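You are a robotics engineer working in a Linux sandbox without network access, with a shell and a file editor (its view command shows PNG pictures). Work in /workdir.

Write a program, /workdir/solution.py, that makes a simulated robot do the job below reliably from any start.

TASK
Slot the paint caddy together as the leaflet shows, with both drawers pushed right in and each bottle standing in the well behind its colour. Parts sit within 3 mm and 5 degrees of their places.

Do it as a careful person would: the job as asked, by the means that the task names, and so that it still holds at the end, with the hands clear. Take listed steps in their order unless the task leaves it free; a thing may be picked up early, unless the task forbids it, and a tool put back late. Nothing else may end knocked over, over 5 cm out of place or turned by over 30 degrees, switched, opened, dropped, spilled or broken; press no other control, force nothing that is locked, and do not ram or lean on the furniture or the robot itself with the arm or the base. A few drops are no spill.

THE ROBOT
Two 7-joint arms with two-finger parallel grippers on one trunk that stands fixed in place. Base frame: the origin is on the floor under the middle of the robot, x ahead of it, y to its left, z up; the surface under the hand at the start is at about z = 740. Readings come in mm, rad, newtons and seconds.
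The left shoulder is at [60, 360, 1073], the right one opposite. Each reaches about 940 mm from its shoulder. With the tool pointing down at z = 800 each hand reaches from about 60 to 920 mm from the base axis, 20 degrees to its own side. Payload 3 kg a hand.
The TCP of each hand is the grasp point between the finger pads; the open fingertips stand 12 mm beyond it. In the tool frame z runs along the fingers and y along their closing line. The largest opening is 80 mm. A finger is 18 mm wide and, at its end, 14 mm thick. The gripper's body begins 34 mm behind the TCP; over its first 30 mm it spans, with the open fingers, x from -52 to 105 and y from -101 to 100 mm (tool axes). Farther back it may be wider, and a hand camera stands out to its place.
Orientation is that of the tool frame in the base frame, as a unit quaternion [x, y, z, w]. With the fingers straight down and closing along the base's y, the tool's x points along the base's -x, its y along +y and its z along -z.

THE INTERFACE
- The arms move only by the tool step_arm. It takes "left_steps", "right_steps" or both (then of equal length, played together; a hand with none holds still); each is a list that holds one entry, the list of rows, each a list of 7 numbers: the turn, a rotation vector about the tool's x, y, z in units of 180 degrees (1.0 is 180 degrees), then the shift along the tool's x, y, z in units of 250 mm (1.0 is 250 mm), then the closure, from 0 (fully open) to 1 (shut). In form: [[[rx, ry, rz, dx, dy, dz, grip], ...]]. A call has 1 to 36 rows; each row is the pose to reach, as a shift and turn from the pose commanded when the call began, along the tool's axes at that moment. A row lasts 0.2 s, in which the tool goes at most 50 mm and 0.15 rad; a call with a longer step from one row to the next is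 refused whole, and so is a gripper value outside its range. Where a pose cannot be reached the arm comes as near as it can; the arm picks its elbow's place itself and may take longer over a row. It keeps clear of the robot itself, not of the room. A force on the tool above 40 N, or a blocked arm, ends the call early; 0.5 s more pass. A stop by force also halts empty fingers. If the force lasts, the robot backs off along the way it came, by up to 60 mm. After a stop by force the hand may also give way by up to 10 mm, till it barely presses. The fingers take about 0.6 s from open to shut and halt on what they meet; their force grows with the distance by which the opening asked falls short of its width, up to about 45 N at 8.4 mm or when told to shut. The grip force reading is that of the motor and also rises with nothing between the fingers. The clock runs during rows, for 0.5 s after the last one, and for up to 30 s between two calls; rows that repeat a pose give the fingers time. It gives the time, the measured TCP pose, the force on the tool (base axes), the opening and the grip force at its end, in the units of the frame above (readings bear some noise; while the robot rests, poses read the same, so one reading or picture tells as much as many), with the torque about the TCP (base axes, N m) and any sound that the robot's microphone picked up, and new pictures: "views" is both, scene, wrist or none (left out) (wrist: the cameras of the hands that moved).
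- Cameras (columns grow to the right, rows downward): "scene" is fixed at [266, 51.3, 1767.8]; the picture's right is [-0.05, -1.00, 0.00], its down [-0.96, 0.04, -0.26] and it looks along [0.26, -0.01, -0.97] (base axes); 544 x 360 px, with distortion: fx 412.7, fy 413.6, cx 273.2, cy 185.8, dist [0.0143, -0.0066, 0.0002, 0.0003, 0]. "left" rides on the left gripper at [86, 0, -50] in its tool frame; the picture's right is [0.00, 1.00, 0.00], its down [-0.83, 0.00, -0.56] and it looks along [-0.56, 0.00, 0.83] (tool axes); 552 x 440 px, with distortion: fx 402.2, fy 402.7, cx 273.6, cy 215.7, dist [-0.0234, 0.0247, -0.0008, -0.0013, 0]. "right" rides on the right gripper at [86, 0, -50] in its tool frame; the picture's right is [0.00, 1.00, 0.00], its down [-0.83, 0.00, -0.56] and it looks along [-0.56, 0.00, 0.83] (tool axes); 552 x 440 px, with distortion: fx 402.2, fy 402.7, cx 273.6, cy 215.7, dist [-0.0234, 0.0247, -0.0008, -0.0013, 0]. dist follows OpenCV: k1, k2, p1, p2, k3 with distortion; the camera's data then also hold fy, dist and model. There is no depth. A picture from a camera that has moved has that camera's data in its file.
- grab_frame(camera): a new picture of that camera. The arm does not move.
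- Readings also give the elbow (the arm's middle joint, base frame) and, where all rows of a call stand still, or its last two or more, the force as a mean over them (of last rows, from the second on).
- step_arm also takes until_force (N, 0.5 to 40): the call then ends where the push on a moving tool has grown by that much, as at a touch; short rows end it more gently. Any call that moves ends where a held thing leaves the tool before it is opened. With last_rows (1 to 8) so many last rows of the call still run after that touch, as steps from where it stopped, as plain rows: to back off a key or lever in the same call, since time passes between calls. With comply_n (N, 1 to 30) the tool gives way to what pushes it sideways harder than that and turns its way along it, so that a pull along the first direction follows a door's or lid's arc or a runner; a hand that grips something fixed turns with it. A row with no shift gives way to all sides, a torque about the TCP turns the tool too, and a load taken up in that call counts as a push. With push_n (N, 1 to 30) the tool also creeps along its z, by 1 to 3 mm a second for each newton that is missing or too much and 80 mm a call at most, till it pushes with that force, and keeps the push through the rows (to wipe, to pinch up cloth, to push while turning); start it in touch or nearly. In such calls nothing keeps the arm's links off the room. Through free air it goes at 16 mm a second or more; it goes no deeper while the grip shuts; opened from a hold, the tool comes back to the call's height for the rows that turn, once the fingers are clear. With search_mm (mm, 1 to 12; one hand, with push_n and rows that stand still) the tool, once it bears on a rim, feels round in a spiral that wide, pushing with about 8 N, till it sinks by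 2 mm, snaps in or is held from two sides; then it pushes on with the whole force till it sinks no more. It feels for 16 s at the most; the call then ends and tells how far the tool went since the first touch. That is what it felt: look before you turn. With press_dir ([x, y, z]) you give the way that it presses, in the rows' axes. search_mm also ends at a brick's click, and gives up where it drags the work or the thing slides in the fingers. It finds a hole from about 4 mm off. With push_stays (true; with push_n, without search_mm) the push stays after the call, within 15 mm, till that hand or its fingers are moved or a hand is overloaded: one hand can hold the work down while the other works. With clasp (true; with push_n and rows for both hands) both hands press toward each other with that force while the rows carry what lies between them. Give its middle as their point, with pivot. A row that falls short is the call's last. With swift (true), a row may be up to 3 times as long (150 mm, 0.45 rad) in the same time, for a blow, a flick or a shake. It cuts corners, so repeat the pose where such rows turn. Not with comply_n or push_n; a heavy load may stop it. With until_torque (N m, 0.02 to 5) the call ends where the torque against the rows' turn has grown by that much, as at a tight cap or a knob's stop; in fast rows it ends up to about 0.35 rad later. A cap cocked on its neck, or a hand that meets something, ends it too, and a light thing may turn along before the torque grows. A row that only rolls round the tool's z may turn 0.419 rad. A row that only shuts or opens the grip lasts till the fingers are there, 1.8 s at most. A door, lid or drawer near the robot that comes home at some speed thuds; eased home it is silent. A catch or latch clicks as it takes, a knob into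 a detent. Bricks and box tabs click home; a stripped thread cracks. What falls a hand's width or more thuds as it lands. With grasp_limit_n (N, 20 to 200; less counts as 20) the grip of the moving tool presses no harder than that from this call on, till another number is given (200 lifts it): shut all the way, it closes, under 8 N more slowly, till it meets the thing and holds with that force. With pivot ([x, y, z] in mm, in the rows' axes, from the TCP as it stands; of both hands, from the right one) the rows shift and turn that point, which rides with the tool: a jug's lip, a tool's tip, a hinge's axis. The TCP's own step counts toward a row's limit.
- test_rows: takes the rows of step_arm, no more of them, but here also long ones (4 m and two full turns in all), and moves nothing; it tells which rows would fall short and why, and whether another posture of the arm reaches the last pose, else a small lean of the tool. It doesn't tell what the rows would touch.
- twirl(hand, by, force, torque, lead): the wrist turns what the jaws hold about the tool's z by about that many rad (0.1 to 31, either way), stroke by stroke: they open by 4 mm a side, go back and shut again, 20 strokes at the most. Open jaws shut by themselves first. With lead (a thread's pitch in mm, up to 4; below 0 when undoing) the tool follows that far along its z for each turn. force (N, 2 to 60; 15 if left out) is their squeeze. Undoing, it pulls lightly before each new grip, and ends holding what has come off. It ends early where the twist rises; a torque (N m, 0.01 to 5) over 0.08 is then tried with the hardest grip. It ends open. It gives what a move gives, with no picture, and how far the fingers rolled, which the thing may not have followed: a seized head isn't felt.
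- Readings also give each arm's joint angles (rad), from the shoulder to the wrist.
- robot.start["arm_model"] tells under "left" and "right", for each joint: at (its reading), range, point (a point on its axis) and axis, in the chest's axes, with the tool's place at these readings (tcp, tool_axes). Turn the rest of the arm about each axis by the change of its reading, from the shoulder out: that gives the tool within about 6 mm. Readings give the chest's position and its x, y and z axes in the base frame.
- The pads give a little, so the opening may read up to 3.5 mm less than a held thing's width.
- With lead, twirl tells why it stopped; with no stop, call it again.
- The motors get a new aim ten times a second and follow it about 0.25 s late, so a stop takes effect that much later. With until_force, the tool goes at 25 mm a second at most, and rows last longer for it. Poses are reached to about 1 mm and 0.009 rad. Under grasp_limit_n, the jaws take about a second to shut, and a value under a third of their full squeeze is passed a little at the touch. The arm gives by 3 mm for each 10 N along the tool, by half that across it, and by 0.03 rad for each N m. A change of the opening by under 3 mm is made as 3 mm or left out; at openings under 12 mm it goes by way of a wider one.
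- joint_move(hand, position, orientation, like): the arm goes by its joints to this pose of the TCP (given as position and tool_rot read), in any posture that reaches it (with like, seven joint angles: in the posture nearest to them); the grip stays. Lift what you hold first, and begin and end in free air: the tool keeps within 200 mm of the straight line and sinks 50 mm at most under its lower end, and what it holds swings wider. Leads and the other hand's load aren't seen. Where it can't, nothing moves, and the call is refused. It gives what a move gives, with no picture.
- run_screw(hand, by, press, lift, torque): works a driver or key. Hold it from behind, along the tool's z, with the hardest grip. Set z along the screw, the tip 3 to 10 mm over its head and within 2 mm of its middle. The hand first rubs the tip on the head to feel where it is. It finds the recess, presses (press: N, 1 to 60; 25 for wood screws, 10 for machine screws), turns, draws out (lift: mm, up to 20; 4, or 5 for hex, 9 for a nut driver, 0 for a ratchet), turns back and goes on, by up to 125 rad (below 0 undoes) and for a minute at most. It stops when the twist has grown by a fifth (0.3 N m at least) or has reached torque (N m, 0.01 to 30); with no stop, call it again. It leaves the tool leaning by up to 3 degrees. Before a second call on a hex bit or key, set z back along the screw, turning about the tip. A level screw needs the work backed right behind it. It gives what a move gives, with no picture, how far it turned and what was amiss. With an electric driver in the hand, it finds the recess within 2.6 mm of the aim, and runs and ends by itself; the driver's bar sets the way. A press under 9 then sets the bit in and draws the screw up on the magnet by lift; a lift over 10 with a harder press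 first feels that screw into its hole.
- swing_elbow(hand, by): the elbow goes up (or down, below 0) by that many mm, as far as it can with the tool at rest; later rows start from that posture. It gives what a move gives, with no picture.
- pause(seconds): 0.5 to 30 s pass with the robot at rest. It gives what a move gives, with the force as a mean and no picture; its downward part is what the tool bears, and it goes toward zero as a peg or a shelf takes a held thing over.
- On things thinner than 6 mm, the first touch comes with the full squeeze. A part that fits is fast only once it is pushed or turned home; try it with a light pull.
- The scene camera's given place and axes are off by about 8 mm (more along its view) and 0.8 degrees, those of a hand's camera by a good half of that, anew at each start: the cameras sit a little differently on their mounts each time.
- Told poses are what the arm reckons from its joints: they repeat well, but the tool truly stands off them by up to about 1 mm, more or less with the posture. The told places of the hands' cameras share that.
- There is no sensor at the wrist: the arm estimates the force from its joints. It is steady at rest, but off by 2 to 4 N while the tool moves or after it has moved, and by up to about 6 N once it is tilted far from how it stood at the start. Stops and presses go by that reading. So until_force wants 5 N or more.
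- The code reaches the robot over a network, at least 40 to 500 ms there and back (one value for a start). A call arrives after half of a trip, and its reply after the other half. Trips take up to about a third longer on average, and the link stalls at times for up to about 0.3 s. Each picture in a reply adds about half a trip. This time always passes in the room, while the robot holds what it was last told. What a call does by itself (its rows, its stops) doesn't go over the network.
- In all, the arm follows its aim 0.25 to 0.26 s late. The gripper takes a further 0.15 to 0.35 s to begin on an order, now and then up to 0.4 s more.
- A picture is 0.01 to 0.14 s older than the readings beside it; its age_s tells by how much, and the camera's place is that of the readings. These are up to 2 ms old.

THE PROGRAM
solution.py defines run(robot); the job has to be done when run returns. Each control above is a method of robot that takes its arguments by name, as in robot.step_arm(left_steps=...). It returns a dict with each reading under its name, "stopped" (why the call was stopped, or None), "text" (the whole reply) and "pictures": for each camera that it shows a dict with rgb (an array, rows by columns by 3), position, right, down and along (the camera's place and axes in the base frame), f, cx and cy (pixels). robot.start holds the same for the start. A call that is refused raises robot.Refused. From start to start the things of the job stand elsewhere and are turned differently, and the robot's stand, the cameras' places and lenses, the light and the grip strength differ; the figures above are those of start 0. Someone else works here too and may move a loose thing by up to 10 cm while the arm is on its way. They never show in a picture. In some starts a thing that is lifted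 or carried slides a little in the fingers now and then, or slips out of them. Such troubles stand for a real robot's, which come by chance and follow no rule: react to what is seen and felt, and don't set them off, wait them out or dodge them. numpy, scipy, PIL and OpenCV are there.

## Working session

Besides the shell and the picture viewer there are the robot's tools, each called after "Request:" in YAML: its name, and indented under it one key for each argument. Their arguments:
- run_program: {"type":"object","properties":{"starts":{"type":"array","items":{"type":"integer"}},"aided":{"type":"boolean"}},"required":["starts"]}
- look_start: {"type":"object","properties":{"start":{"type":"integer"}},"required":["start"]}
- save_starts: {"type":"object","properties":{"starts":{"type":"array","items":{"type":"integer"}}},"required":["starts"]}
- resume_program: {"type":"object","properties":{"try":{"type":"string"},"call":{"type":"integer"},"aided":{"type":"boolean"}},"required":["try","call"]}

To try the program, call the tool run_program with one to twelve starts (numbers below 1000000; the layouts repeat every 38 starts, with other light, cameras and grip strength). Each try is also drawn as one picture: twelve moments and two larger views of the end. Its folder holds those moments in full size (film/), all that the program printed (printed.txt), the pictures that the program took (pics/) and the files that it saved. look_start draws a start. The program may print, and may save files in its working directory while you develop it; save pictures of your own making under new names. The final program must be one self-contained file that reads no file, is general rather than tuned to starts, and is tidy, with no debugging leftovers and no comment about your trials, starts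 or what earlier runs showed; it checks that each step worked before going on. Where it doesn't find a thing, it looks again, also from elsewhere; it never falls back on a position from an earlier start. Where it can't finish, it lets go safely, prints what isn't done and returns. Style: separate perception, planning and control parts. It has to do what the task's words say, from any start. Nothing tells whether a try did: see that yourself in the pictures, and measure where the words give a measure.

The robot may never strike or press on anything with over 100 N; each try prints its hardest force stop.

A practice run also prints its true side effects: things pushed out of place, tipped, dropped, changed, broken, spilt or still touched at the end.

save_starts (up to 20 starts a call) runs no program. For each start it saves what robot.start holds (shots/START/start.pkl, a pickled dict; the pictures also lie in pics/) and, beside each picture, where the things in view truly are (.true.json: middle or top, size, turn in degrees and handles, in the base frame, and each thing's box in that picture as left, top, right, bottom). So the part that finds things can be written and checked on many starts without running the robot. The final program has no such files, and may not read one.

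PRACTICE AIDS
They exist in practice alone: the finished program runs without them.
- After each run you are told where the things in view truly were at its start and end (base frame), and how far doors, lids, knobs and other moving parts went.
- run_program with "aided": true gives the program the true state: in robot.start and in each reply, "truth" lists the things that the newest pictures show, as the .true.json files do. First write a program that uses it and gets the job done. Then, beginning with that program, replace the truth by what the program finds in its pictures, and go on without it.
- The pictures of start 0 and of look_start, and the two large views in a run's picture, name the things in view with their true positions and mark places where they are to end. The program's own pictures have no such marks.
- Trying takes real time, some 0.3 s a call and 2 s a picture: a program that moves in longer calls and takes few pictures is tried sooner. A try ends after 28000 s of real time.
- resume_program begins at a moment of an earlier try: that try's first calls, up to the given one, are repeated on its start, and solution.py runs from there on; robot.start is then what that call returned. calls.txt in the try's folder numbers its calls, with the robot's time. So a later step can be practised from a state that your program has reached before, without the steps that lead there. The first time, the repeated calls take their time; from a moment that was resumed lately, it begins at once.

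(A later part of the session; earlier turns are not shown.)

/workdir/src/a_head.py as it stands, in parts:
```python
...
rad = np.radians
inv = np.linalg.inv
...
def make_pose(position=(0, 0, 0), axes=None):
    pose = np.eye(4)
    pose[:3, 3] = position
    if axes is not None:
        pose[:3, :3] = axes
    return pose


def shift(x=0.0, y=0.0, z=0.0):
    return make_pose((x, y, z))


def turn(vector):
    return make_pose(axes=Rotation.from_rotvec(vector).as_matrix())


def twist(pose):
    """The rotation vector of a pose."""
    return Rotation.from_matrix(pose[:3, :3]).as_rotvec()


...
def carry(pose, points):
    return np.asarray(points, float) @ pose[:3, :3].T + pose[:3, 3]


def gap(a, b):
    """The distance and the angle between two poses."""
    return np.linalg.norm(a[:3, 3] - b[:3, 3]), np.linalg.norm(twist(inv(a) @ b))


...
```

```bash
cd /workdir && cat src/c_vision.py
```

```text
# ======================================================================================
# Perception
# ======================================================================================

CAMERA_PLACE = (86, 0, -50)


class Mount:
    """What has been learnt about one hand's camera: its error on the mount and its colour cast."""

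    def __init__(self):
        self.error = np.zeros(6)
        self.cast = None


def finger_boxes(opening):
    half = opening / 2
    return np.array([b for s in (-1, 1) for b in (box(19, (s * half, s * (half + 15)), (-8, 12)),
                                                  box(22, (s * half, s * (half + 22)), (-20, -8)),
                                                  box(22, (s * half, s * (half + 27)), (-36, -20)))])


class View:
    """One picture from a hand's camera, with the tool's pose and opening at that time."""

    def __init__(self, picture, mount, tool, opening):
        self.rgb = picture["rgb"].astype(np.float32)
        axes = np.c_[picture["right"], picture["down"], picture["along"]]
        self.told = make_pose(carry(tool, CAMERA_PLACE), Rotation.from_matrix(axes).as_matrix())
        self.focal = np.array([picture["f"], picture.get("fy", picture["f"])])
        self.centre = np.array([picture["cx"], picture["cy"]])
        self.distortion = picture.get("dist", np.zeros(5))
        self.mount, self.tool, self.opening = mount, tool, opening
        self.error = np.zeros(6)
        self.memo = {}

    @property
    def pose(self):
        return self.told @ nudge(self.mount.error + self.error)

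    @property
    def eye(self):
        return self.pose[:3, 3]

    def project(self, points):
        local = carry(inv(self.pose), points)
        x, y = np.moveaxis(np.clip(local[..., :2] / np.maximum(local[..., 2:], 1), -1.5, 1.5), -1, 0)
        k1, k2, p1, p2, k3 = self.distortion
        r2 = x * x + y * y
        radial = 1 + r2 * (k1 + r2 * (k2 + r2 * k3))
        bent = np.stack([x * radial + 2 * p1 * x * y + p2 * (r2 + 2 * x * x),
                         y * radial + 2 * p2 * x * y + p1 * (r2 + 2 * y * y)], -1)
        return bent * self.focal + self.centre

    def on_level(self, pixel, z):
        """Where the ray of a pixel meets a level plane."""
        ray = self.pose[:3, :3] @ np.r_[(np.asarray(pixel) - self.centre) / self.focal, 1]
        return self.eye + ray * (z - self.eye[2]) / min(ray[2], -0.05)

    def sample(self, image, pixels):
        grid = pixels.astype(np.float32).reshape(len(pixels), -1, 2)
        values = cv2.remap(image, grid[..., 0], grid[..., 1], cv2.INTER_LINEAR, borderMode=cv2.BORDER_REPLICATE)
        return values.reshape(pixels.shape[:-1] + image.shape[2:])

    def in_frame(self, pixels, margin=4):
        return ((pixels > margin) & (pixels < np.array(self.rgb.shape[1::-1]) - 1 - margin)).all(-1)

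    def sees(self, points, things):
        """Which points lie in the picture and behind neither the fingers nor one of the things."""
        seen = self.in_frame(self.project(points))
        fingers = finger_boxes(self.opening) + np.array([[-1.5], [1.5]])
        for pose, boxes in [(self.tool, fingers)] + [(t.pose, t.shape.hiding) for t in things]:
            if seen.any():
                back = inv(pose)
                seen[seen] = ~rays_blocked(carry(back, points[seen]), carry(back, self.eye), boxes)
        return seen

    @property
    def tint(self):
        """Per pixel: log red over green and log blue over green, both relative to the mat, and log brightness."""
        if "tint" not in self.memo:
            logs = np.log(cv2.GaussianBlur(self.rgb, (0, 0), 1) + 4)
            tint = np.dstack([logs[..., 0] - logs[..., 1], logs[..., 2] - logs[..., 1], logs.mean(2)])
            if self.mount.cast is None:
                values = tint[::4, ::4].reshape(-1, 3)
                for spread in (9, 0.12, 0.06):
                    middle = np.median(values, axis=0)
                    values = values[np.abs(values - middle)[:, :2].max(1) < spread]
                self.mount.cast = np.median(values, axis=0)
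            self.memo["tint"] = tint - self.mount.cast.astype(np.float32)
        return self.memo["tint"]

    def mask(self, colour):
        """Which pixels have the named colour, as zeros and ones."""
        if colour not in self.memo:
            red, blue, light = np.moveaxis(self.tint, 2, 0)
            tests = {"red": lambda: (red > 0.65) & (blue > -0.55),
                     "green": lambda: (red < -0.25) & (blue < -0.25),
                     "blue": lambda: (blue > 0.3) & (red < -0.1),
                     "white": lambda: (light > 0.2) & (red - blue < 0.36) & (red - blue > 0.08) | (light > 0.75) & (
                         np.abs(red - blue) < 0.3),
                     "pale": lambda: (red - blue > 0.2) | (light > 0.55),
                     "mat": lambda: (np.abs(red) < 0.09) & (np.abs(blue) < 0.11) & (np.abs(red - blue) < 0.13) & (
                         light < 0.6)}
            self.memo[colour] = tests[colour]().astype(np.float32)
        return self.memo[colour]


def find_edges(view, thing, scene, reach):
    """Look within reach (mm) of each visible model edge for the edge in the picture.

    Returns the model points (in the world), the edges' normals in the picture, how far along these the
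    edges were found (pixels), a weight that is 0 where there is none, and which are rims of lit faces.
    """
    pose = thing.pose
    points, tangents, inward = thing.shape.edges(carry(inv(pose), view.eye), pose[2, :3])
    points, tangents, inward = carry(pose, points), tangents @ pose[:3, :3].T, inward @ pose[:3, :3].T
    lit = inward.any(1)
    keep = view.sees(points, scene) & (lit | (reach < 2) | (thing.shape is BOTTLE) | (not thing.upright))
    if not keep.any():
        return np.zeros((0, 3)), np.zeros((0, 2)), np.zeros(0), np.zeros(0), np.zeros(0, bool)
    points, tangents, inward, lit = points[keep], tangents[keep], inward[keep], lit[keep]
    pixels = view.project(points)
    along = unit(view.project(points + 0.1 * tangents) - pixels)
    normals = along[:, ::-1] * (1, -1)
    normals[((view.project(points + 0.1 * inward) - pixels) * normals).sum(1) < 0] *= -1

    radius = np.clip(reach * view.focal[0] / np.linalg.norm(points - view.eye, axis=1), 2, 30)
    half = int(2 * radius.max()) + 5
    offsets = np.arange(-half, half + 1) / 2
    grid = pixels[:, None] + offsets[:, None] * normals[:, None]
    profile = sum(view.sample(view.rgb, grid + k * along[:, None]) for k in (-1.5, 0, 1.5)) / 3
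    slope = ndimage.gaussian_filter1d(profile, 1.4, axis=1, order=1) * 2
    strength = np.sqrt((slope ** 2).mean(2))
    peaks = (strength >= np.roll(strength, 1, 1)) & (strength > np.roll(strength, -1, 1))
    peaks &= (np.abs(offsets) <= radius[:, None]) & (~lit[:, None] | (slope[..., 0] > 0))
    merit = peaks * np.minimum(strength, 25) * np.exp(-(offsets / radius[:, None]) ** 2)
    rows, best = np.arange(len(points)), np.clip(merit.argmax(1), 1, 2 * half - 1)
    before, peak, after = (strength[rows, best + k] for k in (-1, 0, 1))
    found = offsets[best] + np.clip(0.25 * (before - after) / np.minimum(before - 2 * peak + after, -1e-6), -0.5, 0.5)
    weight = (merit.max(1) > 0) * np.clip((peak - 2) / 10, 0, 1)
    return points, normals, found, weight, lit


def support(view, thing, scene):
    """The share of a thing's visible edges that the picture shows in their place, and their number."""
    points, _, found, weight, lit = find_edges(view, thing, scene, 1.0)
    counted = lit if lit.sum() >= 30 else np.ones(len(lit), bool)
    allowed = np.maximum(1.0, 0.6 * view.focal[0] / np.linalg.norm(points - view.eye, axis=1))
    agree = (weight > 0.1) & (np.abs(found) < allowed)
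    return (agree[counted].mean() if counted.any() else 0.0), int(counted.sum())


def looseness(shifts, turns, axes=np.eye(3)):
    """A prior on a pose as an information matrix, from spreads along and about three axes (mm, degrees)."""
    frame = np.kron(np.eye(2), axes)
    return frame @ np.diag(np.r_[shifts, rad(turns)] ** -2.0) @ frame.T


ON_TABLE = looseness((30, 30, 0.5), (0.15, 0.15, 20))
ROUGHLY_ON_TABLE = looseness((30, 30, 5), (0.7, 0.7, 20))
ANYHOW = looseness((30, 30, 10), (15, 15, 20))


def fit(views, things, scene, priors, reaches=(6, 3, 1.5, 0.8), calibrate=False, skip=()):
    """Move each thing, with all that is seated in it, till its edges lie on those in the pictures.

    With calibrate, the camera's error on its mount and a small error of each view are fitted too.
    Pairs (view, thing) in skip are left out.
    """
    count = len(things)
    if calibrate:
        priors = [*priors, looseness((6, 6, 6), (0.7, 0.7, 0.7))] + [looseness((0.3,) * 3, (0.04,) * 3)] * len(views)
    starts = [thing.pose for thing in things]
    state = np.zeros((len(priors), 6))
    if calibrate:
        state[count:] = [views[0].mount.error] + [view.error for view in views]
    prior = np.zeros((state.size, state.size))
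    for k, block in enumerate(priors):
        prior[6 * k:6 * k + 6, 6 * k:6 * k + 6] = block
    for reach in reaches:
        matches = []
        for (v, view), (t, thing) in itertools.product(enumerate(views), enumerate(things)):
            if (view, thing) not in skip:
                parts = [find_edges(view, member, scene, reach) for member in thing.family()]
                points, normals, found, weight, _ = (np.concatenate(column) for column in zip(*parts))
                if len(points):
                    aims = (view.project(points) * normals).sum(1) + found
                    matches.append((v, t, carry(inv(thing.pose), points), normals, aims, weight))
        for tighten in (1.0, 0.6, 0.4):
            hessian, gradient = prior.copy(), -prior @ state.ravel()
            for v, t, local, normals, aims, weight in matches:
                view, pose, camera = views[v], things[t].pose, views[v].pose
                points = carry(pose, local)
                seen = carry(inv(camera), points)
                scale = view.focal[0] / seen[:, 2]
                errors = aims - (view.project(points) * normals).sum(1)
                weights = 2 * weight / (1 + (errors / np.maximum(0.5, 0.6 * tighten * reach * scale)) ** 2) ** 2
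                pull = scale[:, None] * np.c_[normals, -(normals * seen[:, :2]).sum(1) / seen[:, 2]]
                world = pull @ camera[:3, :3].T
                jacobian, blocks = np.c_[world, np.cross(points - pose[:3, 3], world)], [t]
                if calibrate:
                    own = -np.c_[pull, np.cross(seen, pull)]
                    jacobian, blocks = np.c_[jacobian, own, own], [t, count, count + 1 + v]
                index = (6 * np.array(blocks)[:, None] + np.arange(6)).ravel()
                hessian[np.ix_(index, index)] += jacobian.T @ (weights[:, None] * jacobian)
                gradient[index] += jacobian.T @ (weights * errors)
            state += np.linalg.solve(hessian, gradient).reshape(-1, 6)
            for thing, start, six in zip(things, starts, state):
                thing.pose = make_pose(start[:3, 3] + six[:3], turn(six[3:])[:3, :3] @ start[:3, :3])
            if calibrate:
                views[0].mount.error = state[count].copy()
                for view, six in zip(views, state[count + 1:]):
                    view.error = six.copy()
```

```bash
cd /workdir && cat src/d_detect.py dev/tools.py
```

```text
COLOURS = ("red", "green", "blue")
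SEARCH_CELL = 1.5
SEARCH_DIRECTIONS = 16


def rim_maps(view, low, shape, z):
    """For each direction, how much each cell of a level plane looks like the rim of a lit, pale face."""
    key = (tuple(low), shape, z)
    if key not in view.memo:
        rows, columns = np.mgrid[:shape[0], :shape[1]] * SEARCH_CELL
        pixels = view.project(np.dstack([low[0] + rows, low[1] + columns, np.full(shape, z)]))
        blur = 0.4 * SEARCH_CELL * view.focal[0] / max(view.eye[2] - z, 60)
        image = np.log(view.sample(cv2.GaussianBlur(view.rgb[..., 0], (0, 0), blur), pixels) + 8)
        pale = cv2.dilate(view.sample(view.mask("pale"), pixels), np.ones((3, 3))) * view.in_frame(pixels)
        slope = np.dstack([cv2.Sobel(image, cv2.CV_32F, *order) for order in ((0, 1), (1, 0))]) / 8
        strength = np.clip(np.linalg.norm(slope, axis=2) / 0.08, 0, 1) * pale
        angles = np.arange(SEARCH_DIRECTIONS) * 2 * np.pi / SEARCH_DIRECTIONS
        agree = np.maximum(unit(slope) @ np.array([np.cos(angles), np.sin(angles)]), 0) ** 4
        view.memo[key] = [np.ascontiguousarray(cv2.dilate(np.float32(strength * agree[..., k]), np.ones((3, 3)))[::2, ::2])
                          for k in range(SEARCH_DIRECTIONS)]
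    return view.memo[key]


def rim_template(thing, rest):
    """Points on the rims that a thing and its seated parts show from above, and the way into each face."""
    eye = 1e6 * Z
    members = [(member.shape, rest @ inv(thing.pose) @ member.pose) for member in thing.family()]
    rims = []
    for shape, pose in members:
        points, _, inward = shape.edges(carry(inv(pose), eye), pose[2, :3])
        rims.append(np.c_[carry(pose, points), inward @ pose[:3, :3].T][inward.any(1)])
    rims = np.vstack(rims)
    for shape, pose in members:
        above = carry(inv(pose), rims[:, :3] + 0.3 * rims[:, 3:] + 0.1 * Z)
        rims = rims[~rays_blocked(above, carry(inv(pose), eye), shape.hiding)]
    return rims[np.linspace(0, len(rims) - 1, min(len(rims), 90)).astype(int)]


def propose_by_rims(view, thing, rest, centre, span, count=4):
    """Likely poses of a thing that rests as told within span of the centre, the best first."""
    rims = rim_template(thing, rest)
    radius = np.linalg.norm(rims[:, :2], axis=1).max()
    step, border = 2 * SEARCH_CELL, 42
    size = 2 * int(span / step) + 1
    low = np.round(centre[:2]) - (size // 2 + border) * step
    maps = [rim_maps(view, low, (2 * (size + 2 * border),) * 2, round(z)) for z in rims[:, 2]]
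    best, best_yaw = np.zeros((2, size, size), np.float32)
    for yaw in np.linspace(0, 2 * np.pi, int(1.3 * radius) + 10, endpoint=False):
        spin = turn(Z * yaw)
        cells = np.round(carry(spin, rims[:, :3])[:, :2] / step).astype(int) + border
        directions = np.round((np.arctan2(rims[:, 4], rims[:, 3]) + yaw) * SEARCH_DIRECTIONS / (2 * np.pi)).astype(int)
        total = np.zeros((size, size), np.float32)
        for level, (row, column), direction in zip(maps, cells, directions):
            total += level[direction % SEARCH_DIRECTIONS][row:row + size, column:column + size]
        best_yaw[total > best] = yaw
        best = np.maximum(best, total)
    peaks = np.argwhere((best == ndimage.maximum_filter(best, 9)) & (best > 0.4 * len(rims)))
    peaks = sorted(peaks, key=lambda cell: -best[tuple(cell)])[:count]
    return [flat_pose(*(low + (cell + border) * step), best_yaw[tuple(cell)] + flip, 0) @ rest
            for cell in peaks for flip in (0, np.pi)[:1 if thing.shape.kind == "panel" else 2]]


def bottle_match(view, colour, pose, offsets):
    """How well the picture's colours fit a bottle at this pose, shifted by each of the offsets."""
    eye = carry(inv(pose), view.eye)
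    toward = unit(eye * (1, 1, 0))
    across = np.cross(Z, toward)
    own, white = view.mask(colour), view.mask("white")
    bands = [(own, ((12, 6, 0), (12, 12, 0), (12, 38, 0), (12, 43, 0), (10.5, 49, 0.5))),
             (white, ((9, 57, 0), (9, 61, 0), (7, 65.5, 1.3), (4.3, 72, 0.1), (1.5, 78, 9))),
             (np.maximum(own, white), ((12, 20, 0), (12, 30, 0)))]
    scores = []
    for image, rings in bands:
        spokes = [np.cos(a) * toward + np.sin(a) * across for a in (-0.8, 0, 0.8)]
        points = np.array([r * spoke + z * Z for r, z, _ in rings for spoke in spokes])
        normals = unit([spoke + slope * Z for _, _, slope in rings for spoke in spokes])
        weights = np.maximum((normals * unit(eye - points)).sum(1), 0.01)
        pixels = view.project(carry(pose, points) + offsets[:, None])
        scores.append((view.sample(image, pixels) * view.in_frame(pixels, 0)) @ weights / weights.sum())
    beside = np.array([side * 16 * across + z * Z for side in (-1, 1) for z in (6, 25, 42)])
    outside = 1 - view.sample(own, view.project(carry(pose, beside) + offsets[:, None])).mean(1)
    return np.sqrt(scores[0] * scores[1]) * (0.7 + 0.3 * scores[2]) * outside


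def propose_bottles(view, thing, rest, centre, span, count=3):
    """Likely poses of a bottle that rests as told, from the patches of its colour."""
    _, _, stats, middles = cv2.connectedComponentsWithStats(view.mask(thing.colour).astype(np.uint8))
    grid = np.array([(x, y, 0) for x in range(-36, 37, 3) for y in range(-36, 37, 3)], float)
    middle = carry(rest, 30 * Z)
    found = []
    for pixel in middles[1:][stats[1:, cv2.CC_STAT_AREA] > 20]:
        spot = view.on_level(pixel, middle[2])
        if np.abs(spot - centre)[:2].max() < span + 30:
            for yaw in np.arange(0, 2 * np.pi, 0.2) if rest[2, 2] < 0.9 else (0,):
                pose = flat_pose(*spot[:2], yaw, 0) @ shift(*-middle[:2]) @ rest
                scores = bottle_match(view, thing.colour, pose, grid)
                found.append((scores.max(), shift(*grid[scores > scores.max() - 0.01].mean(0)) @ pose))
    return [pose for score, pose in sorted(found, key=lambda f: -f[0])[:count] if score > 0.5]


def patch(view, image, thing, points, scene):
    """The mean of a picture at those of a thing's points that are in sight, or None."""
    points = carry(thing.pose, points)
    seen = view.sees(points, scene)
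    return view.sample(image, view.project(points[seen])[None])[0].mean(0) if seen.sum() >= 2 else None


def dot_colours(view, top, scene):
    """The colour of the dot before each well, or None where it is hidden or is none of the three."""
    colours = []
    for x in WELL_X:
        points = np.c_[circle(2.5, x, DOT_Y, 6), np.full(6, PLATE)]
        red, blue, _ = tint if (tint := patch(view, view.tint, top, points, scene)) is not None else (0.2, -0.2, 0)
        colours.append("red" if red > 0.5 else "blue" if blue > 0.05 and red < 0 else "green" if red < -0.08 else None)
    return colours


def looks_right(view, thing, scene):
    """Colour tests that tell a part from those with a like outline, and its front from its back."""
    def tint(points):
        return patch(view, view.tint, thing, np.array(points, float), scene)

    kind = thing.shape.kind
    if kind == "bottle":
        return bottle_match(view, thing.colour, thing.pose, np.zeros((1, 3)))[0] > 0.6
    if kind == "drawer" and thing.upright:
        front, back = (tint([(x, y, 42) for x in (-24, -20, -16, 16, 20, 24)]) for y in (-31.5, 31.5))
        return front is not None and back is not None and (back - front) @ (1, -1, 0) > 0.04
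    if kind == "base" and not thing.children:
        slot, board = (tint([(x, y, BASE_HEIGHT) for y in (-12, -4, 4)]) for x in (0, 12))
        return slot is not None and board is not None and board[2] - slot[2] > 0.3
    return True


def family_support(view, thing, scene):
    shares, counts = np.array([support(view, member, scene) for member in thing.family()]).T
    return shares @ counts / max(counts.sum(), 1), counts.sum()


def overlaps(thing, others):
    """Whether a thing is where another one is already known to be."""
    for other in others:
        near = carry(inv(other.pose) @ thing.pose, thing.shape.boxes[0].mean(0))
        low, high = other.shape.corners.min(0), other.shape.corners.max(0)
        if other.root() is not thing and ((near > low - 1) & (near < high + 1)).all():
            return True
    return False


def detect(view, thing, rests, others, centre, span):
    """Search a view for a thing in any of the ways it can rest. It gets the pose found, or keeps its own."""
    before, scene = thing.pose, others + thing.family()
    propose = propose_bottles if thing.shape is BOTTLE else propose_by_rims
    best = (0.0, before)
    for rest in rests:
        for pose in propose(view, thing, rest, centre, span):
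            thing.pose = pose
            fit([view], [thing], scene, [ON_TABLE if view.mount.error.any() else ROUGHLY_ON_TABLE], (4, 2.5, 1.5, 0.8))
            share, count = family_support(view, thing, scene)
            enough = count >= (20 if thing.shape is BOTTLE else 0.6 * len(rim_template(thing, rest)))
            if enough and share > best[0] and not overlaps(thing, others) and looks_right(view, thing, scene):
                best = (share, thing.pose)
        if best[0] > 0.85:
            break
    found = best[0] > (0.5 if thing.shape is BOTTLE else 0.7)
    thing.pose = best[1] if found else before
    return found


def leaflet_pose(x, y, yaw):
    return flat_pose(x, y, yaw) @ turn(-X * LEAFLET_LEAN)


def detect_leaflet(views, leaflet):
    """Find the lower edge of the leaflet: the long straight border where the mat gives way to white card."""
    xs, ys = np.arange(600, 1150, 3.0), np.arange(-420, 421, 3.0)
    ground = np.dstack([*np.meshgrid(xs, ys, indexing="ij"), np.full((len(xs), len(ys)), TABLE)])
    border = np.zeros(ground.shape[:2], np.float32)
    for view in views:
        before, behind = view.project(ground - 4 * X), view.project(ground + 4 * X)
        edge = view.sample(view.mask("mat"), before) * view.sample(view.mask("white"), behind)
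        border = np.maximum(border, edge * view.in_frame(behind))
    best = (0.0, None)
    for slope in np.linspace(-0.2, 0.2, 41):
        sheared = np.array([np.roll(border[:, k], -round(slope * y / 3)) for k, y in enumerate(ys)]).T
        scores = ndimage.uniform_filter(sheared, (2, 140), mode="constant")
        row, column = np.unravel_index(scores.argmax(), scores.shape)
        if scores[row, column] > best[0]:
            best = (scores[row, column], leaflet_pose(xs[row] + slope * ys[column], ys[column], -np.pi / 2 - slope))
    if best[0] > 0.35:
        leaflet.pose = best[1]
    return best[0] > 0.35


import glob,pickle,json,sys,os,time
exec(''.join(open(f).read() for f in sorted(glob.glob('/workdir/src/*.py'))))
np.set_printoptions(precision=2,suppress=True,linewidth=160)
def toolpose(r,h): return make_pose(r[h+'_position'],Rotation.from_quat(r[h+'_tool_rot']).as_matrix())
def old_views(run,mounts):
    out=[]
    for p in pickle.load(open(f'/workdir/runs/{run}/shots.pkl','rb')):
        h=p['hand']; v=View(p,mounts[h],toolpose(p['reading'],h),p['reading'][h+'_grip_width']); v.hand=h; v.tag=p['tag']; out.append(v)
    return out
def true_things(lst):
    out=[]
    for t in lst:
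        n=t['name']; c=t['centre']; y=rad(t['yaw'])
        for key,sh,z in (('caddy base',BASE,740),('caddy top',TOP,740),('drawer',DRAWER,740),('holder',HOLDER,740),('wash',BOTTLE,740),('short',SHORT_PANEL,778),('back panel',BACK_PANEL,778)):
            if key in n: out.append(Thing(n,sh,flat_pose(c[0],c[1],y,z)))
    return out
def overlay(view,things,scene=None,k=2,crop=None):
    im=cv2.resize(view.rgb.astype(np.uint8)[...,::-1],None,fx=k,fy=k,interpolation=cv2.INTER_CUBIC)
    for t in things:
        P,N,f,w,lit=find_edges(view,t,scene or things,1.0)
        if not len(P): continue
        for u,ff,ww,l in zip(view.project(P),f,w,lit):
            col=(0,0,255) if ww<.1 or abs(ff)>1.2 else (0,255,0) if l else (255,255,0)
            cv2.circle(im,tuple(np.round(((u+.5)*k-.5)*16).astype(int)),16,col,-1,cv2.LINE_AA,4)
    return im[::-1,::-1]
def show(ims,name='a',cols=2):
    ims=list(ims)
    while len(ims)%cols: ims.append(0*ims[0])
    cv2.imwrite(f'/workdir/tmp/{name}.png',np.vstack([np.hstack(ims[i:i+cols]) for i in range(0,len(ims),cols)]))
def desc(t): return '%s %s yaw %.2f tilt %s'%(t.name,t.pose[:3,3],np.degrees(yaw_of(t.pose)),np.degrees(t.pose[:2,2]))
```

```bash
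cd /workdir && cat dev/lib0.py dev/e2.py dev/e4.py solution.py | head -200; cat shots/0/pics/*scene*.true.json | head -80; cat tmp/t1.py tmp/t3.py
```

```text
import numpy as np, pickle, time
from scipy.spatial.transform import Rotation as Rot
def Rz(a): 
    c,s=np.cos(a),np.sin(a); return np.array([[c,-s,0],[s,c,0],[0,0,1.]])
DOWN=np.diag([-1.,1,-1])
def tool(yaw,pitch=0.):
    # yaw: heading (camera looks that way); pitch>0: fingers lean toward heading
    return Rz(yaw)@Rot.from_rotvec([0,-pitch,0]).as_matrix()@DOWN
class Bot:
    def __init__(s,robot):
        s.r=robot; s.last=robot.start; s.grip={'left':0.,'right':0.}; s.shots=[]; s.truth=robot.start.get('truth')
    def pose(s,h): return np.array(s.last[h+'_position'],float),Rot.from_quat(s.last[h+'_tool_rot']).as_matrix()
    def rows(s,h,p,R,grip,v=40,w=0.13):
        p0,R0=s.pose(h); d=R0.T@(np.array(p)-p0); rv=Rot.from_matrix(R0.T@R).as_rotvec()
        n=max(1,int(np.ceil(max(np.linalg.norm(d)/v,np.linalg.norm(rv)/w))))
        return [list(rv*k/n/np.pi)+list(d*k/n/250)+[grip] for k in range(1,n+1)]
    def move(s,h,p,R=None,grip=None,v=40,w=0.13,hold=0,**kw):
        if R is None: R=s.pose(h)[1]
        if grip is not None: s.grip[h]=grip
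        while True:
            rows=s.rows(h,p,R,s.grip[h],v,w); rows+=[rows[-1]]*hold
            s.last=s.r.step_arm(**{h+'_steps':[rows[:36]]},**kw)
            if s.last.get('truth'): s.truth=s.last['truth']
            if len(rows)<=36 or s.last['stopped']: break
        if s.last['stopped']: print('STOP',s.last['stopped'])
        return s.last
    def shot(s,h,tag=''):
        r=s.r.grab_frame(camera=h); pic=dict(r['pictures'][h]); pic['tag']=tag; pic['hand']=h
        pic['reading']={k:v for k,v in s.last.items() if k not in('pictures',)}
        pic['truth']=r.get('truth')
        s.shots.append(pic); return pic
    def look(s,h,target,dist,yaw,elev,tag=''):
        # camera looks at target from dist, depression angle elev
        R=tool(yaw,np.radians(55.8-elev))
        along=R@np.array([-0.5617,0,0.8273])
        cam=np.array(target)-dist*along
        p=cam-R@np.array([86,0,-50.])
        s.move(h,p,R,hold=1); print(tag,'asked',p.round(),'got',s.last[h+'_position'])
        return s.shot(h,tag)
    def save(s,name='shots.pkl'): pickle.dump(s.shots,open(name,'wb'))
def T(b,name):
    return [t for t in b.truth if name in t['name']]
def st(b,h,tag):
    l=b.last; print(tag,'t',l['t'],'p',l[h+'_position'],'F',l[h+'_contact_force'],'M',l[h+'_wrist_torque'],'w',l[h+'_grip_width'],l[h+'_finger_force'],l['stopped'])
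def tr(b,h,names):
    r=b.r.grab_frame(camera='scene'); b.truth=r['truth']
    for n in names: print('   ',[(t['name'],t['centre'],t['yaw'],t['tilt']) for t in T(b,n)])
def run(robot):
    b=Bot(robot); h='left'
    b.move('right',[450,-400,1080])
    yaw=np.radians(-8-90)
    b.move(h,[506,57,900],tool(yaw),grip=0.1)
    b.move(h,[506,57,780],hold=2); st(b,h,'hover')
    b.move(h,[506,57,755],v=3,until_force=6); st(b,h,'touch'); print(b.last['text'])
    b.shot(h,'touch')
    p,R=b.pose(h)
    b.move(h,p+[0,-30,0],R,v=5,push_n=8); st(b,h,'drag'); print(b.last['text']); tr(b,h,['base'])
    p,R=b.pose(h)
    b.move(h,p+[30,-10,0],Rz(-0.6)@R,v=5,w=0.06,push_n=8); st(b,h,'turn'); tr(b,h,['base'])
    p,R=b.pose(h)
    b.move(h,p+[0,0,0],Rz(0.6)@R,v=5,w=0.06); st(b,h,'turn plain'); tr(b,h,['base'])
    p,R=b.pose(h)
    b.move(h,p+[0,0,120],R,hold=2); st(b,h,'up'); tr(b,h,['base'])
    # small steps
    for d in ([0.3,0,0],[0.3,0,0],[0.3,0,0],[0,0.3,0],[0,0.3,0],[0,0.3,0],[-0.3,0,0],[-0.3,0,0],[0,0,0],[0,0,0]):
        b.last=robot.step_arm(left_steps=[[[0,0,0]+list(np.array(d)/250)+[b.grip[h]]]*2]); st(b,h,'step %s'%d); print(b.last['left_tool_rot'])
    b.move(h,[533,224,900],tool(np.radians(-55)),grip=0.65)
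    b.move(h,[533,224,830],hold=2); b.shot(h,'pre')
    b.move(h,[533,224,793],v=10,hold=2); st(b,h,'at'); b.shot(h,'at')
    b.move(h,[533,224,793],grip=1,hold=2); st(b,h,'grip'); b.shot(h,'grip')
    b.move(h,[533,224,803],v=3,hold=2); st(b,h,'lift'); 
    b.move(h,[533,224,880],hold=2); st(b,h,'lift'); b.shot(h,'held'); tr(b,h,['short','holder'])
    B=T(b,'base')[0]; a=np.radians(B['yaw']); c=np.array(B['centre'])+Rz(a)@[0,-4,0]
    b.move(h,[c[0],c[1],880],tool(a-np.pi/2)); 
    b.move(h,[c[0],c[1],806],hold=2); b.move(h,[c[0],c[1],806],hold=2); st(b,h,'hover'); print(c); b.shot(h,'hover')
    b.move(h,[c[0],c[1],788],v=2,until_force=8); st(b,h,'in'); b.shot(h,'in');tr(b,h,['short','base'])
    b.last=robot.step_arm(left_steps=[[[0,0,0,0,0,0,1]]*3],push_n=12,search_mm=3); st(b,h,'search'); print(b.last['text'][-700:]); tr(b,h,['short','base'])
    p,R=b.pose(h); b.move(h,p,grip=0.7,hold=1); b.move(h,p+[0,0,100]); tr(b,h,['short','base']); b.shot(h,'after')
    b.save()
def run(robot):
    b=Bot(robot); D=np.radians
    b.move('right',[560,-150,960],tool(0),grip=0.5)
    b.move('left',[520,330,1000],tool(D(-90),0))
    b.look('left',[540,-150,1020],420,D(-90),0,'side')
    b.move('right',[560,-150,960],tool(D(90)),grip=0.5); b.shot('left','back')
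    b.move('right',[560,-150,960],tool(D(-90)),grip=0.0); b.shot('left','front')
    b.move('right',[560,-150,960],tool(0),grip=1.0); b.shot('right','closed')
    b.move('right',[450,-450,1050],tool(0),grip=0.0)
    b.move('left',[520,250,1050],tool(0))
    for h,o in (('left','right'),('right','left')):
        s=1 if h=='left' else -1
        for yaw,el,d in ((0,56,300),(-70,56,230),(-140,60,230),(-70,85,260),(0,85,200),(50,56,230),(0,35,260),(-30,56,160)):
            b.look(h,[506,57,756],d,D(s*yaw-s*25),el,'cal')
        b.move(h,[450,s*450,1050],tool(0))
    b.look('right',[664,25,780],150,D(20),30,'bottle')
    b.move('right',[550,-150,1000],tool(0))
    for yaw,el,d in ((0,60,200),(90,60,200),(-60,60,200),(40,80,200)):
        b.look('right',[711,-199,756],d,D(yaw),el,'top')
    b.save()
import numpy as np, pickle, time
from scipy.spatial.transform import Rotation as Rot
def Rz(a): 
    c,s=np.cos(a),np.sin(a); return np.array([[c,-s,0],[s,c,0],[0,0,1.]])
DOWN=np.diag([-1.,1,-1])
def tool(yaw,pitch=0.):
    # yaw: heading (camera looks that way); pitch>0: fingers lean toward heading
    return Rz(yaw)@Rot.from_rotvec([0,-pitch,0]).as_matrix()@DOWN
class Bot:
    def __init__(s,robot):
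        s.r=robot; s.last=robot.start; s.grip={'left':0.,'right':0.}; s.shots=[]; s.truth=robot.start.get('truth')
    def pose(s,h): return np.array(s.last[h+'_position'],float),Rot.from_quat(s.last[h+'_tool_rot']).as_matrix()
    def rows(s,h,p,R,grip,v=40,w=0.13):
        p0,R0=s.pose(h); d=R0.T@(np.array(p)-p0); rv=Rot.from_matrix(R0.T@R).as_rotvec()
        n=max(1,int(np.ceil(max(np.linalg.norm(d)/v,np.linalg.norm(rv)/w))))
        return [list(rv*k/n/np.pi)+list(d*k/n/250)+[grip] for k in range(1,n+1)]
    def move(s,h,p,R=None,grip=None,v=40,w=0.13,hold=0,**kw):
        if R is None: R=s.pose(h)[1]
        if grip is not None: s.grip[h]=grip
        while True:
            rows=s.rows(h,p,R,s.grip[h],v,w); rows+=[rows[-1]]*hold
            s.last=s.r.step_arm(**{h+'_steps':[rows[:36]]},**kw)
            if s.last.get('truth'): s.truth=s.last['truth']
            if len(rows)<=36 or s.last['stopped']: break
        if s.last['stopped']: print('STOP',s.last['stopped'])
        return s.last
    def shot(s,h,tag=''):
        r=s.r.grab_frame(camera=h); pic=dict(r['pictures'][h]); pic['tag']=tag; pic['hand']=h
        pic['reading']={k:v for k,v in s.last.items() if k not in('pictures',)}
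        pic['truth']=r.get('truth')
        s.shots.append(pic); return pic
    def look(s,h,target,dist,yaw,elev,tag=''):
        # camera looks at target from dist, depression angle elev
        R=tool(yaw,np.radians(55.8-elev))
        along=R@np.array([-0.5617,0,0.8273])
        cam=np.array(target)-dist*along
        p=cam-R@np.array([86,0,-50.])
        s.move(h,p,R,hold=1); print(tag,'asked',p.round(),'got',s.last[h+'_position'])
        return s.shot(h,tag)
    def save(s,name='shots.pkl'): pickle.dump(s.shots,open(name,'wb'))
def run(robot):
    b=Bot(robot); D=np.radians
    b.move('right',[560,-150,960],tool(0),grip=0.5)
    b.move('left',[520,330,1000],tool(D(-90),0))
    b.look('left',[540,-150,1020],420,D(-90),0,'side')
    b.move('right',[560,-150,960],tool(D(90)),grip=0.5); b.shot('left','back')
    b.move('right',[560,-150,960],tool(D(-90)),grip=0.0); b.shot('left','front')
    b.move('right',[560,-150,960],tool(0),grip=1.0); b.shot('right','closed')
    b.move('right',[450,-450,1050],tool(0),grip=0.0)
    b.move('left',[520,250,1050],tool(0))
    for h,o in (('left','right'),('right','left')):
        s=1 if h=='left' else -1
        for yaw,el,d in ((0,56,300),(-70,56,230),(-140,60,230),(-70,85,260),(0,85,200),(50,56,230),(0,35,260),(-30,56,160)):
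            b.look(h,[506,57,756],d,D(s*yaw-s*25),el,'cal')
        b.move(h,[450,s*450,1050],tool(0))
    b.look('right',[664,25,780],150,D(20),30,'bottle')
    b.move('right',[550,-150,1000],tool(0))
    for yaw,el,d in ((0,60,200),(90,60,200),(-60,60,200),(40,80,200)):
        b.look('right',[711,-199,756],d,D(yaw),el,'top')
    b.save()
{"time_s": 0.0, "things": [{"name": "slotted caddy base", "centre": [506.0, 57.0, 748.0], "size": [150.0, 86.0, 16.0], "yaw": -8.0, "tilt": 0, "foot_top_z": [740.0, 756.0], "box": [246, 168, 286, 230]}, {"name": "short upright panel", "centre": [533.0, 224.0, 778.0], "size": [66.0, 6.0, 60.0], "yaw": -55.0, "tilt": 0, "foot_top_z": [748.0, 808.0], "box": [183, 178, 210, 201]}, {"name": "short upright panel", "centre": [567.0, 248.0, 778.0], "size": [66.0, 6.0, 60.0], "yaw": -55.0, "tilt": 0, "foot_top_z": [748.0, 808.0], "box": [172, 165, 200, 187]}, {"name": "short upright panel", "centre": [602.0, 272.0, 778.0], "size": [66.0, 6.0, 60.0], "yaw": -55.0, "tilt": 0, "foot_top_z": [748.0, 808.0], "box": [171, 152, 190, 173]}, {"name": "long back panel", "centre": [636.0, 296.0, 778.0], "size": [138.0, 6.0, 60.0], "yaw": -55.0, "tilt": 0, "foot_top_z": [748.0, 808.0], "box": [161, 131, 192, 155]}, {"name": "caddy top", "centre": [711.0, -199.0, 751.0], "size": [150.0, 86.0, 23.0], "yaw": -86.0, "tilt": 0, "foot_top_z": [740.0, 763.0], "box": [328, 100, 389, 138]}, {"name": "small caddy drawer", "centre": [451.0, -110.0, 761.0], "size": [58.0, 66.0, 42.0], "yaw": 26.0, "tilt": 0, "foot_top_z": [740.0, 782.0], "box": [317, 198, 355, 235]}, {"name": "small caddy drawer", "centre": [578.0, -227.0, 761.0], "size": [58.0, 66.0, 42.0], "yaw": -92.0, "tilt": 0, "foot_top_z": [740.0, 782.0], "box": [363, 163, 385, 179]}, {"name": "sealed red wash",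 "centre": [664.0, 25.0, 779.0], "size": [24.0, 24.0, 79.0], "yaw": -91.0, "tilt": 0, "foot_top_z": [740.0, 819.0], "box": [270, 128, 280, 144]}, {"name": "sealed green wash", "centre": [718.0, -76.0, 779.0], "size": [24.0, 24.0, 79.0], "yaw": 150.0, "tilt": 0, "foot_top_z": [740.0, 819.0], "box": [307, 105, 319, 123]}, {"name": "sealed blue wash", "centre": [622.0, -53.0, 779.0], "size": [24.0, 24.0, 79.0], "yaw": -6.0, "tilt": 0, "foot_top_z": [740.0, 819.0], "box": [301, 142, 313, 158]}, {"name": "panel holder", "centre": [585.0, 260.0, 748.0], "size": [150.0, 160.0, 16.0], "yaw": -55.0, "tilt": 0, "foot_top_z": [740.0, 756.0], "box": [152, 132, 227, 216]}, {"name": "pink mould half", "centre": [580.0, 510.0, 749.0], "size": [88.0, 54.0, 18.0], "yaw": -97.0, "tilt": 0, "foot_top_z": [740.0, 758.0]}, {"name": "clamp bar", "centre": [680.0, 475.0, 745.0], "size": [160.0, 40.0, 10.0], "yaw": -87.0, "tilt": 0, "foot_top_z": [740.0, 750.0], "box": [114, 132, 133, 145]}]}exec(open('/workdir/dev/tools.py').read())
M={'left':Mount(),'right':Mount()}
V=old_views('007_start0',M)[3:]+old_views('004_start0',M)[4:]
T=true_things(json.load(open('/workdir/shots/0/pics/000_scene.true.json'))['things'])
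for h in M:
  for src in ('cam','tool'):
    M[h].error[:]=0
    vs=[v for v in V if v.hand==h]
    for v in vs:
        v.error=np.zeros(6)
        if not hasattr(v,'t0'): v.t0=v.told.copy()
        v.told=v.t0.copy()
        if src=='tool': v.told[:3,3]=carry(v.tool,[86.2,0,-50.1])
    use=[t for t in T if t.shape in (BASE,TOP,DRAWER)] if h=='right' else [t for t in T if t.shape in (BASE,HOLDER,SHORT_PANEL,BACK_PANEL)]
    for t in use: t.pose=flat_pose(*t.pose[:2,3],yaw_of(t.pose),778 if t.shape.kind=='panel' else 740)
    t0=time.time()
    fit(vs,use,T,[ON_TABLE]*len(use),(10,10,6,3,1.5,.8,.8),calibrate=True)
    print(h,src,time.time()-t0,M[h].error[:3],np.degrees(M[h].error[3:]))
    E=np.array([v.error for v in vs]); print(' view err',E[:,:3].std(0),np.degrees(E[:,3:].std(0)))
    for t in use: print('  ',desc(t))
  for v in vs: v.told=v.t0
  fit(vs,use,T,[ON_TABLE]*len(use),(1.5,.8,.8),calibrate=True)
pickle.dump(({h:M[h].error for h in M},[v.error for v in V],[t.pose for t in T]),open('/workdir/tmp/cal0.pkl','wb'))
show([overlay(V[i],T,k=2) for i in (17,19,-3,-9)])
exec(open('/workdir/dev/tools.py').read())
import collections
res=collections.defaultdict(list); t0=time.time()
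for i in range(0,38):
    s=pickle.load(open(f'/workdir/shots/{i}/start.pkl','rb'))
    tt={}
    for c in ('scene','left','right'):
        for t in json.load(open(f'/workdir/shots/{i}/pics/000_{c}.true.json'))['things']: tt[t['name'],tuple(t['centre'])]=t
    T=true_things(tt.values()); vs=[]
    for h in ('left','right'):
        v=View(s['pictures'][h],Mount(),toolpose(s,h),80); vs.append(v)
        holder=Thing('holder',HOLDER)
        for y in HOLDER_Y: Thing('p',BACK_PANEL if y>60 else SHORT_PANEL).seat(holder,shift(0,y,38))
        found=[]
        for th in [holder,Thing('top',TOP),Thing('base',BASE),Thing('d',DRAWER),Thing('d',DRAWER)]+[Thing(c,BOTTLE,colour=c) for c in COLOURS]:
            ok=detect(v,th,[shift(z=TABLE)],[m for f in found for m in f.family()],v.on_level(v.centre,TABLE),300)
            cand=[t for t in T if t.shape is th.shape and (th.colour is None or th.colour in t.name)]
            if ok:
                found.append(th); t=min(cand,key=lambda t:gap(t.pose,th.pose)[0]); d,a=gap(t.pose,th.pose); t.hit=h
                good=d<20 and (a<.06 or th.shape is BOTTLE); res[th.shape.kind].append(('ok' if good else 'WRONG'))
                if not good: print(i,h,'WRONG',desc(th),d,a,family_support(v,th,th.family()))
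                if th.shape is TOP and good: res['dots'].append(str(dot_colours(v,th,[th])))
        for t in T:
            if t.shape.kind!='panel' and getattr(t,'hit',None)!=h and v.sees(carry(t.pose,t.shape.corners),[]).all():
                res[t.shape.kind].append('miss'); print(i,h,'miss',desc(t))
    lf=Thing('l',LEAFLET); ok=detect_leaflet(vs,lf); tl=[t for t in tt.values() if 'caddy leaflet' in t['name']]
    if tl or not ok: print(i,'leaflet',ok,desc(lf),tl and (tl[0]['centre'],tl[0]['yaw']))
for k,v in res.items(): print(k,collections.Counter(v))
print(time.time()-t0)
```

View /workdir/start0/pics/000_scene.png

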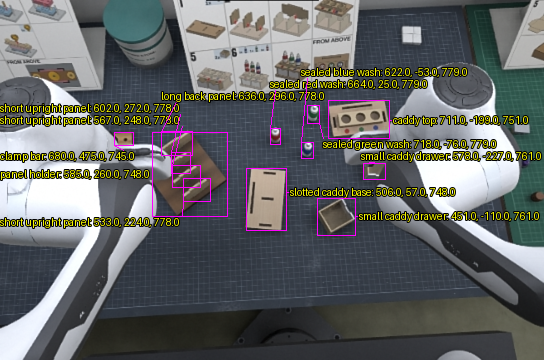

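View /workdir/start0/pics/000_right.png

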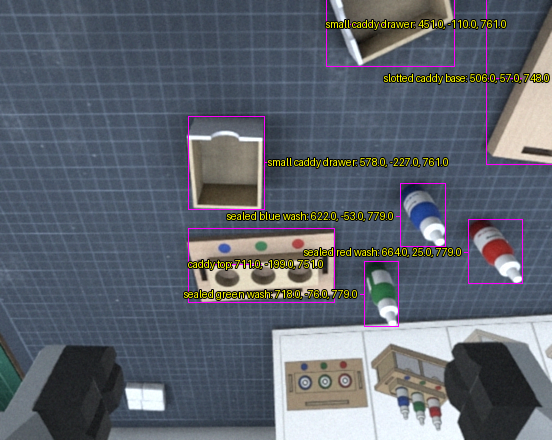

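```bash
cd /workdir && cat > tmp/t4.py <<'EOF'
exec(open('/workdir/dev/tools.py').read())
for i in (0,7):
  s=pickle.load(open(f'/workdir/shots/{i}/start.pkl','rb'))
  if i==0: print([k for k in s])
  for h in ('left','right'):
    m=s['arm_model'][h]
    if i==0 and h=='left': print(m)
    J=m['joints']; P=np.array([j['point'] for j in J]); 
    T=make_pose(m['tcp'],np.array(m['tool_axes']).T)
    print(h,s['chest position'],P[1],np.linalg.norm(np.diff(P,axis=0),axis=1),np.linalg.norm(P[3]-P[1]),np.linalg.norm(P[5]-P[3]),carry(inv(T),P[5:]))
EOF
python3 tmp/t4.py; head -c 1500 runs/006_start0/printed.txt
```

```text
['stopped', 'text', 't', 'left_position', 'left_tool_rot', 'left_contact_force', 'left_wrist_torque', 'left_grip_width', 'left_finger_force', 'left_joint angles', 'left_elbow', 'right_position', 'right_tool_rot', 'right_contact_force', 'right_wrist_torque', 'right_grip_width', 'right_finger_force', 'right_joint angles', 'right_elbow', 'chest position', 'chest axes', 'pictures', 'arm_model']
{'at': [0.05777, -0.39549, 0.074, 2.44049, 0.03211, 1.09659, 0.11153], 'range': [[-2.86234, 2.86234], [-1.72788, 1.72788], [-2.86234, 2.86234], [0.10472, 3.03687], [-2.86234, 2.86234], [-0.57596, 3.12414], [-3.64774, 2.07694]], 'point': [[60.0, 360.0, 0.0], [60.0, 360.0, 0.0], [-61.6, 367.0, 291.6], [13.9, 356.6, 323.3], [390.5, 311.8, 221.1], [390.5, 311.8, 221.1], [477.8, 302.0, 114.0]], 'axis': [[0.0, 0.0, -1.0], [0.0577, 0.9983, 0.0], [0.3847, -0.0222, -0.9228], [0.1256, 0.9917, 0.0285], [-0.8838, 0.0988, 0.4572], [0.111, 0.9938, -0.0001], [0.0007, 0.0, 1.0]], 'slides': [False, False, False, False, False, False, False], 'tcp': [477.8, 302.0, 14.0], 'tool_axes': [[-1.0, -0.0002, 0.0007], [-0.0002, 1.0, 0.0], [-0.0007, 0.0, -1.0]]}
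    [([506.0, 57.0, 748.0], -8.0, 0)]
hover t 6.8 p [506.7, 57.5, 780.7] F [0.1, 1.7, -1.6] w 72.2 
touch t 9.1 p [506.4, 56.1, 754.7] F [0.7, 1.5, -1.2] w 72.2 
press 2 t 10.3 p [506.3, 56.2, 752.5] F [0.9, 0.6, -1.2] w 72.2 
slide t 12.1 p [506.0, 46.2, 752.2] F [-0.2, 1.5, -0.9] w 72.2 
    [([458.0, 136.0, 748.0], -11.0, 0)]
slide t 13.9 p [506.0, 37.1, 752.3] F [0.2, 1.1, -1.7] w 72.2 
    [([458.0, 136.0, 748.0], -11.0, 0)]
press 4 t 15.2 p [506.3, 36.8, 752.0] F [0.1, 1.2, 2.1] w 72.2 
slide t 17.0 p [496.0, 37.1, 752.2] F [0.2, 1.0, 0.9] w 72.2 
    [([458.0, 136.0, 748.0], -11.0, 0)]
slide t 18.8 p [485.9, 37.1, 752.1] F [1.1, 1.6, 2.2] w 71.8 
    [([458.0, 136.0, 748.0], -11.0, 0)]
turn t 21.3 p [485.5, 36.1, 752.0] F [0.0, 0.0, 0.9] w 72.2 
    [([458.0, 136.0, 748.0], -11.0, 0)]
turn t 22.8 p [493.8, 44.3, 752.0] F [-0.6, 2.2, 0.2] w 71.8 stopped in row 5 (left hand): the force on the tool passed its limit a
    [([458.0, 136.0, 748.0], -11.0, 0)]
    [([458.0, 136.0, 748.0], -11.0, 0)]
hover t 29.6 p [458.2, 136.2, 780.6] F [-0.8, 1.3, 1.2] w 48.1 
STOP stopped in row 5 (left hand): the force on the tool changed by as much as was asked; the commanded pose now lies on the row's line, as far along as the tool got
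touch t 31.2 p [458.2, 136.3, 771.0] F [-0.1, 2.9, -1.5] w 48.1 stopped in row 5 (left hand): the force on the tool changed by as much
press 2 t 32.4 p [458.2, 136.0, 770.9] F [-0.9, 3.7, 4.8] w 48.1 
slide t 34.1 p [457.6, 127.2, 770.9] F [-0.4, 3.9, 7.9Traceback (most recent call last):
  File "/workdir/tmp/t4.py", line 8, in <module>
    J=m['joints']; P=np.array([j['point'] for j in J]);
      ~^^^^^^^^^^
KeyError: 'joints'
```

```bash
cd /workdir && cat > dev/e5.py <<'EOF'
DOWN = turn(Y * np.pi)
def tool_pose(point, yaw, pitch=0.0):
    return shift(*point) @ turn(Z * yaw) @ turn(-Y * pitch) @ DOWN
class A:
    def __init__(s,robot,name): s.r=robot; s.n=name; s.l=robot.start
    @property
    def pose(s): return make_pose(s.l[s.n+'_position'],Rotation.from_quat(s.l[s.n+'_tool_rot']).as_matrix())
    def go(s,ways,v=45,w=0.14,rep=1,**kw):
        p=s.pose; P=[]
        for a,b in zip([p]+ways,ways):
            d,an=gap(a,b); n=int(max(1,np.ceil(max(d/v,an/w)))); tw=twist(inv(a)@b)
            for k in range(1,n+1): P.append(make_pose(a[:3,3]+(b-a)[:3,3]*k/n,(a@turn(tw*k/n))[:3,:3]))
            P+=[b]*rep
        rows=[[*twist(inv(p)@q)/np.pi,*(inv(p)@q)[:3,3]/250,0.5] for q in P]
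        s.l=s.r.step_arm(**{s.n+'_steps':[rows]},**kw)
        if s.l['stopped']: print(s.l['stopped'])
    def err(s,t):
        p=s.pose; return '%s %s'%((p-t)[:3,3].round(1),np.degrees(twist(p@inv(t))).round(2))
def run(robot):
    np.set_printoptions(suppress=True)
    a=A(robot,'right'); a.go([tool_pose((400,-450,1060),0)])
    a=A(robot,'left'); rng=np.random.default_rng(0)
    # turn through more than 180 degrees in a call
    a.go([tool_pose((480,200,950),rad(80))])
    try:
        a.go([tool_pose((480,200,950),rad(-30)),tool_pose((480,200,950),rad(-140))]); print('wrap',a.err(tool_pose((480,200,950),rad(-140))))
    except robot.Refused as e: print('refused',e)
    for p,yaw in (((450,0,880),-90),((560,-60,880),0),((650,200,880),-50)):
        for scheme in ('plain','vertical','diag','wiggle'):
            t=tool_pose(np.array(p)+rng.uniform(-3,3,3),rad(yaw))
            a.go([shift(*rng.uniform(-60,60,2),50)@t@turn(Z*rng.uniform(-.5,.5)),shift(z=40)@t,t]); print(p,scheme,'\n  first',a.err(t))
            for k in range(3):
                ways={'plain':[t],'vertical':[shift(z=15)@t,t],'diag':[shift(6,6,15)@t@turn([.02,.02,.03]),shift(z=8)@t,t],
                      'wiggle':[shift(4,4,8)@t@turn([.02,.02,.03]),shift(-2,-2,8)@t@turn([-.01,-.01,-.015]),shift(z=8)@t,t]}[scheme]
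                a.go(ways); print('  again',a.err(t))
            s=''
            for z in (4,8,12):
                a.go([a.pose@shift(z=4)],v=2,until_force=8,rep=0); s+=a.err(shift(z=-z)@t)+' | '
            print('  down',s)
EOF
cat src/a_head.py dev/e5.py > solution.py
```

```text
(no output)
```

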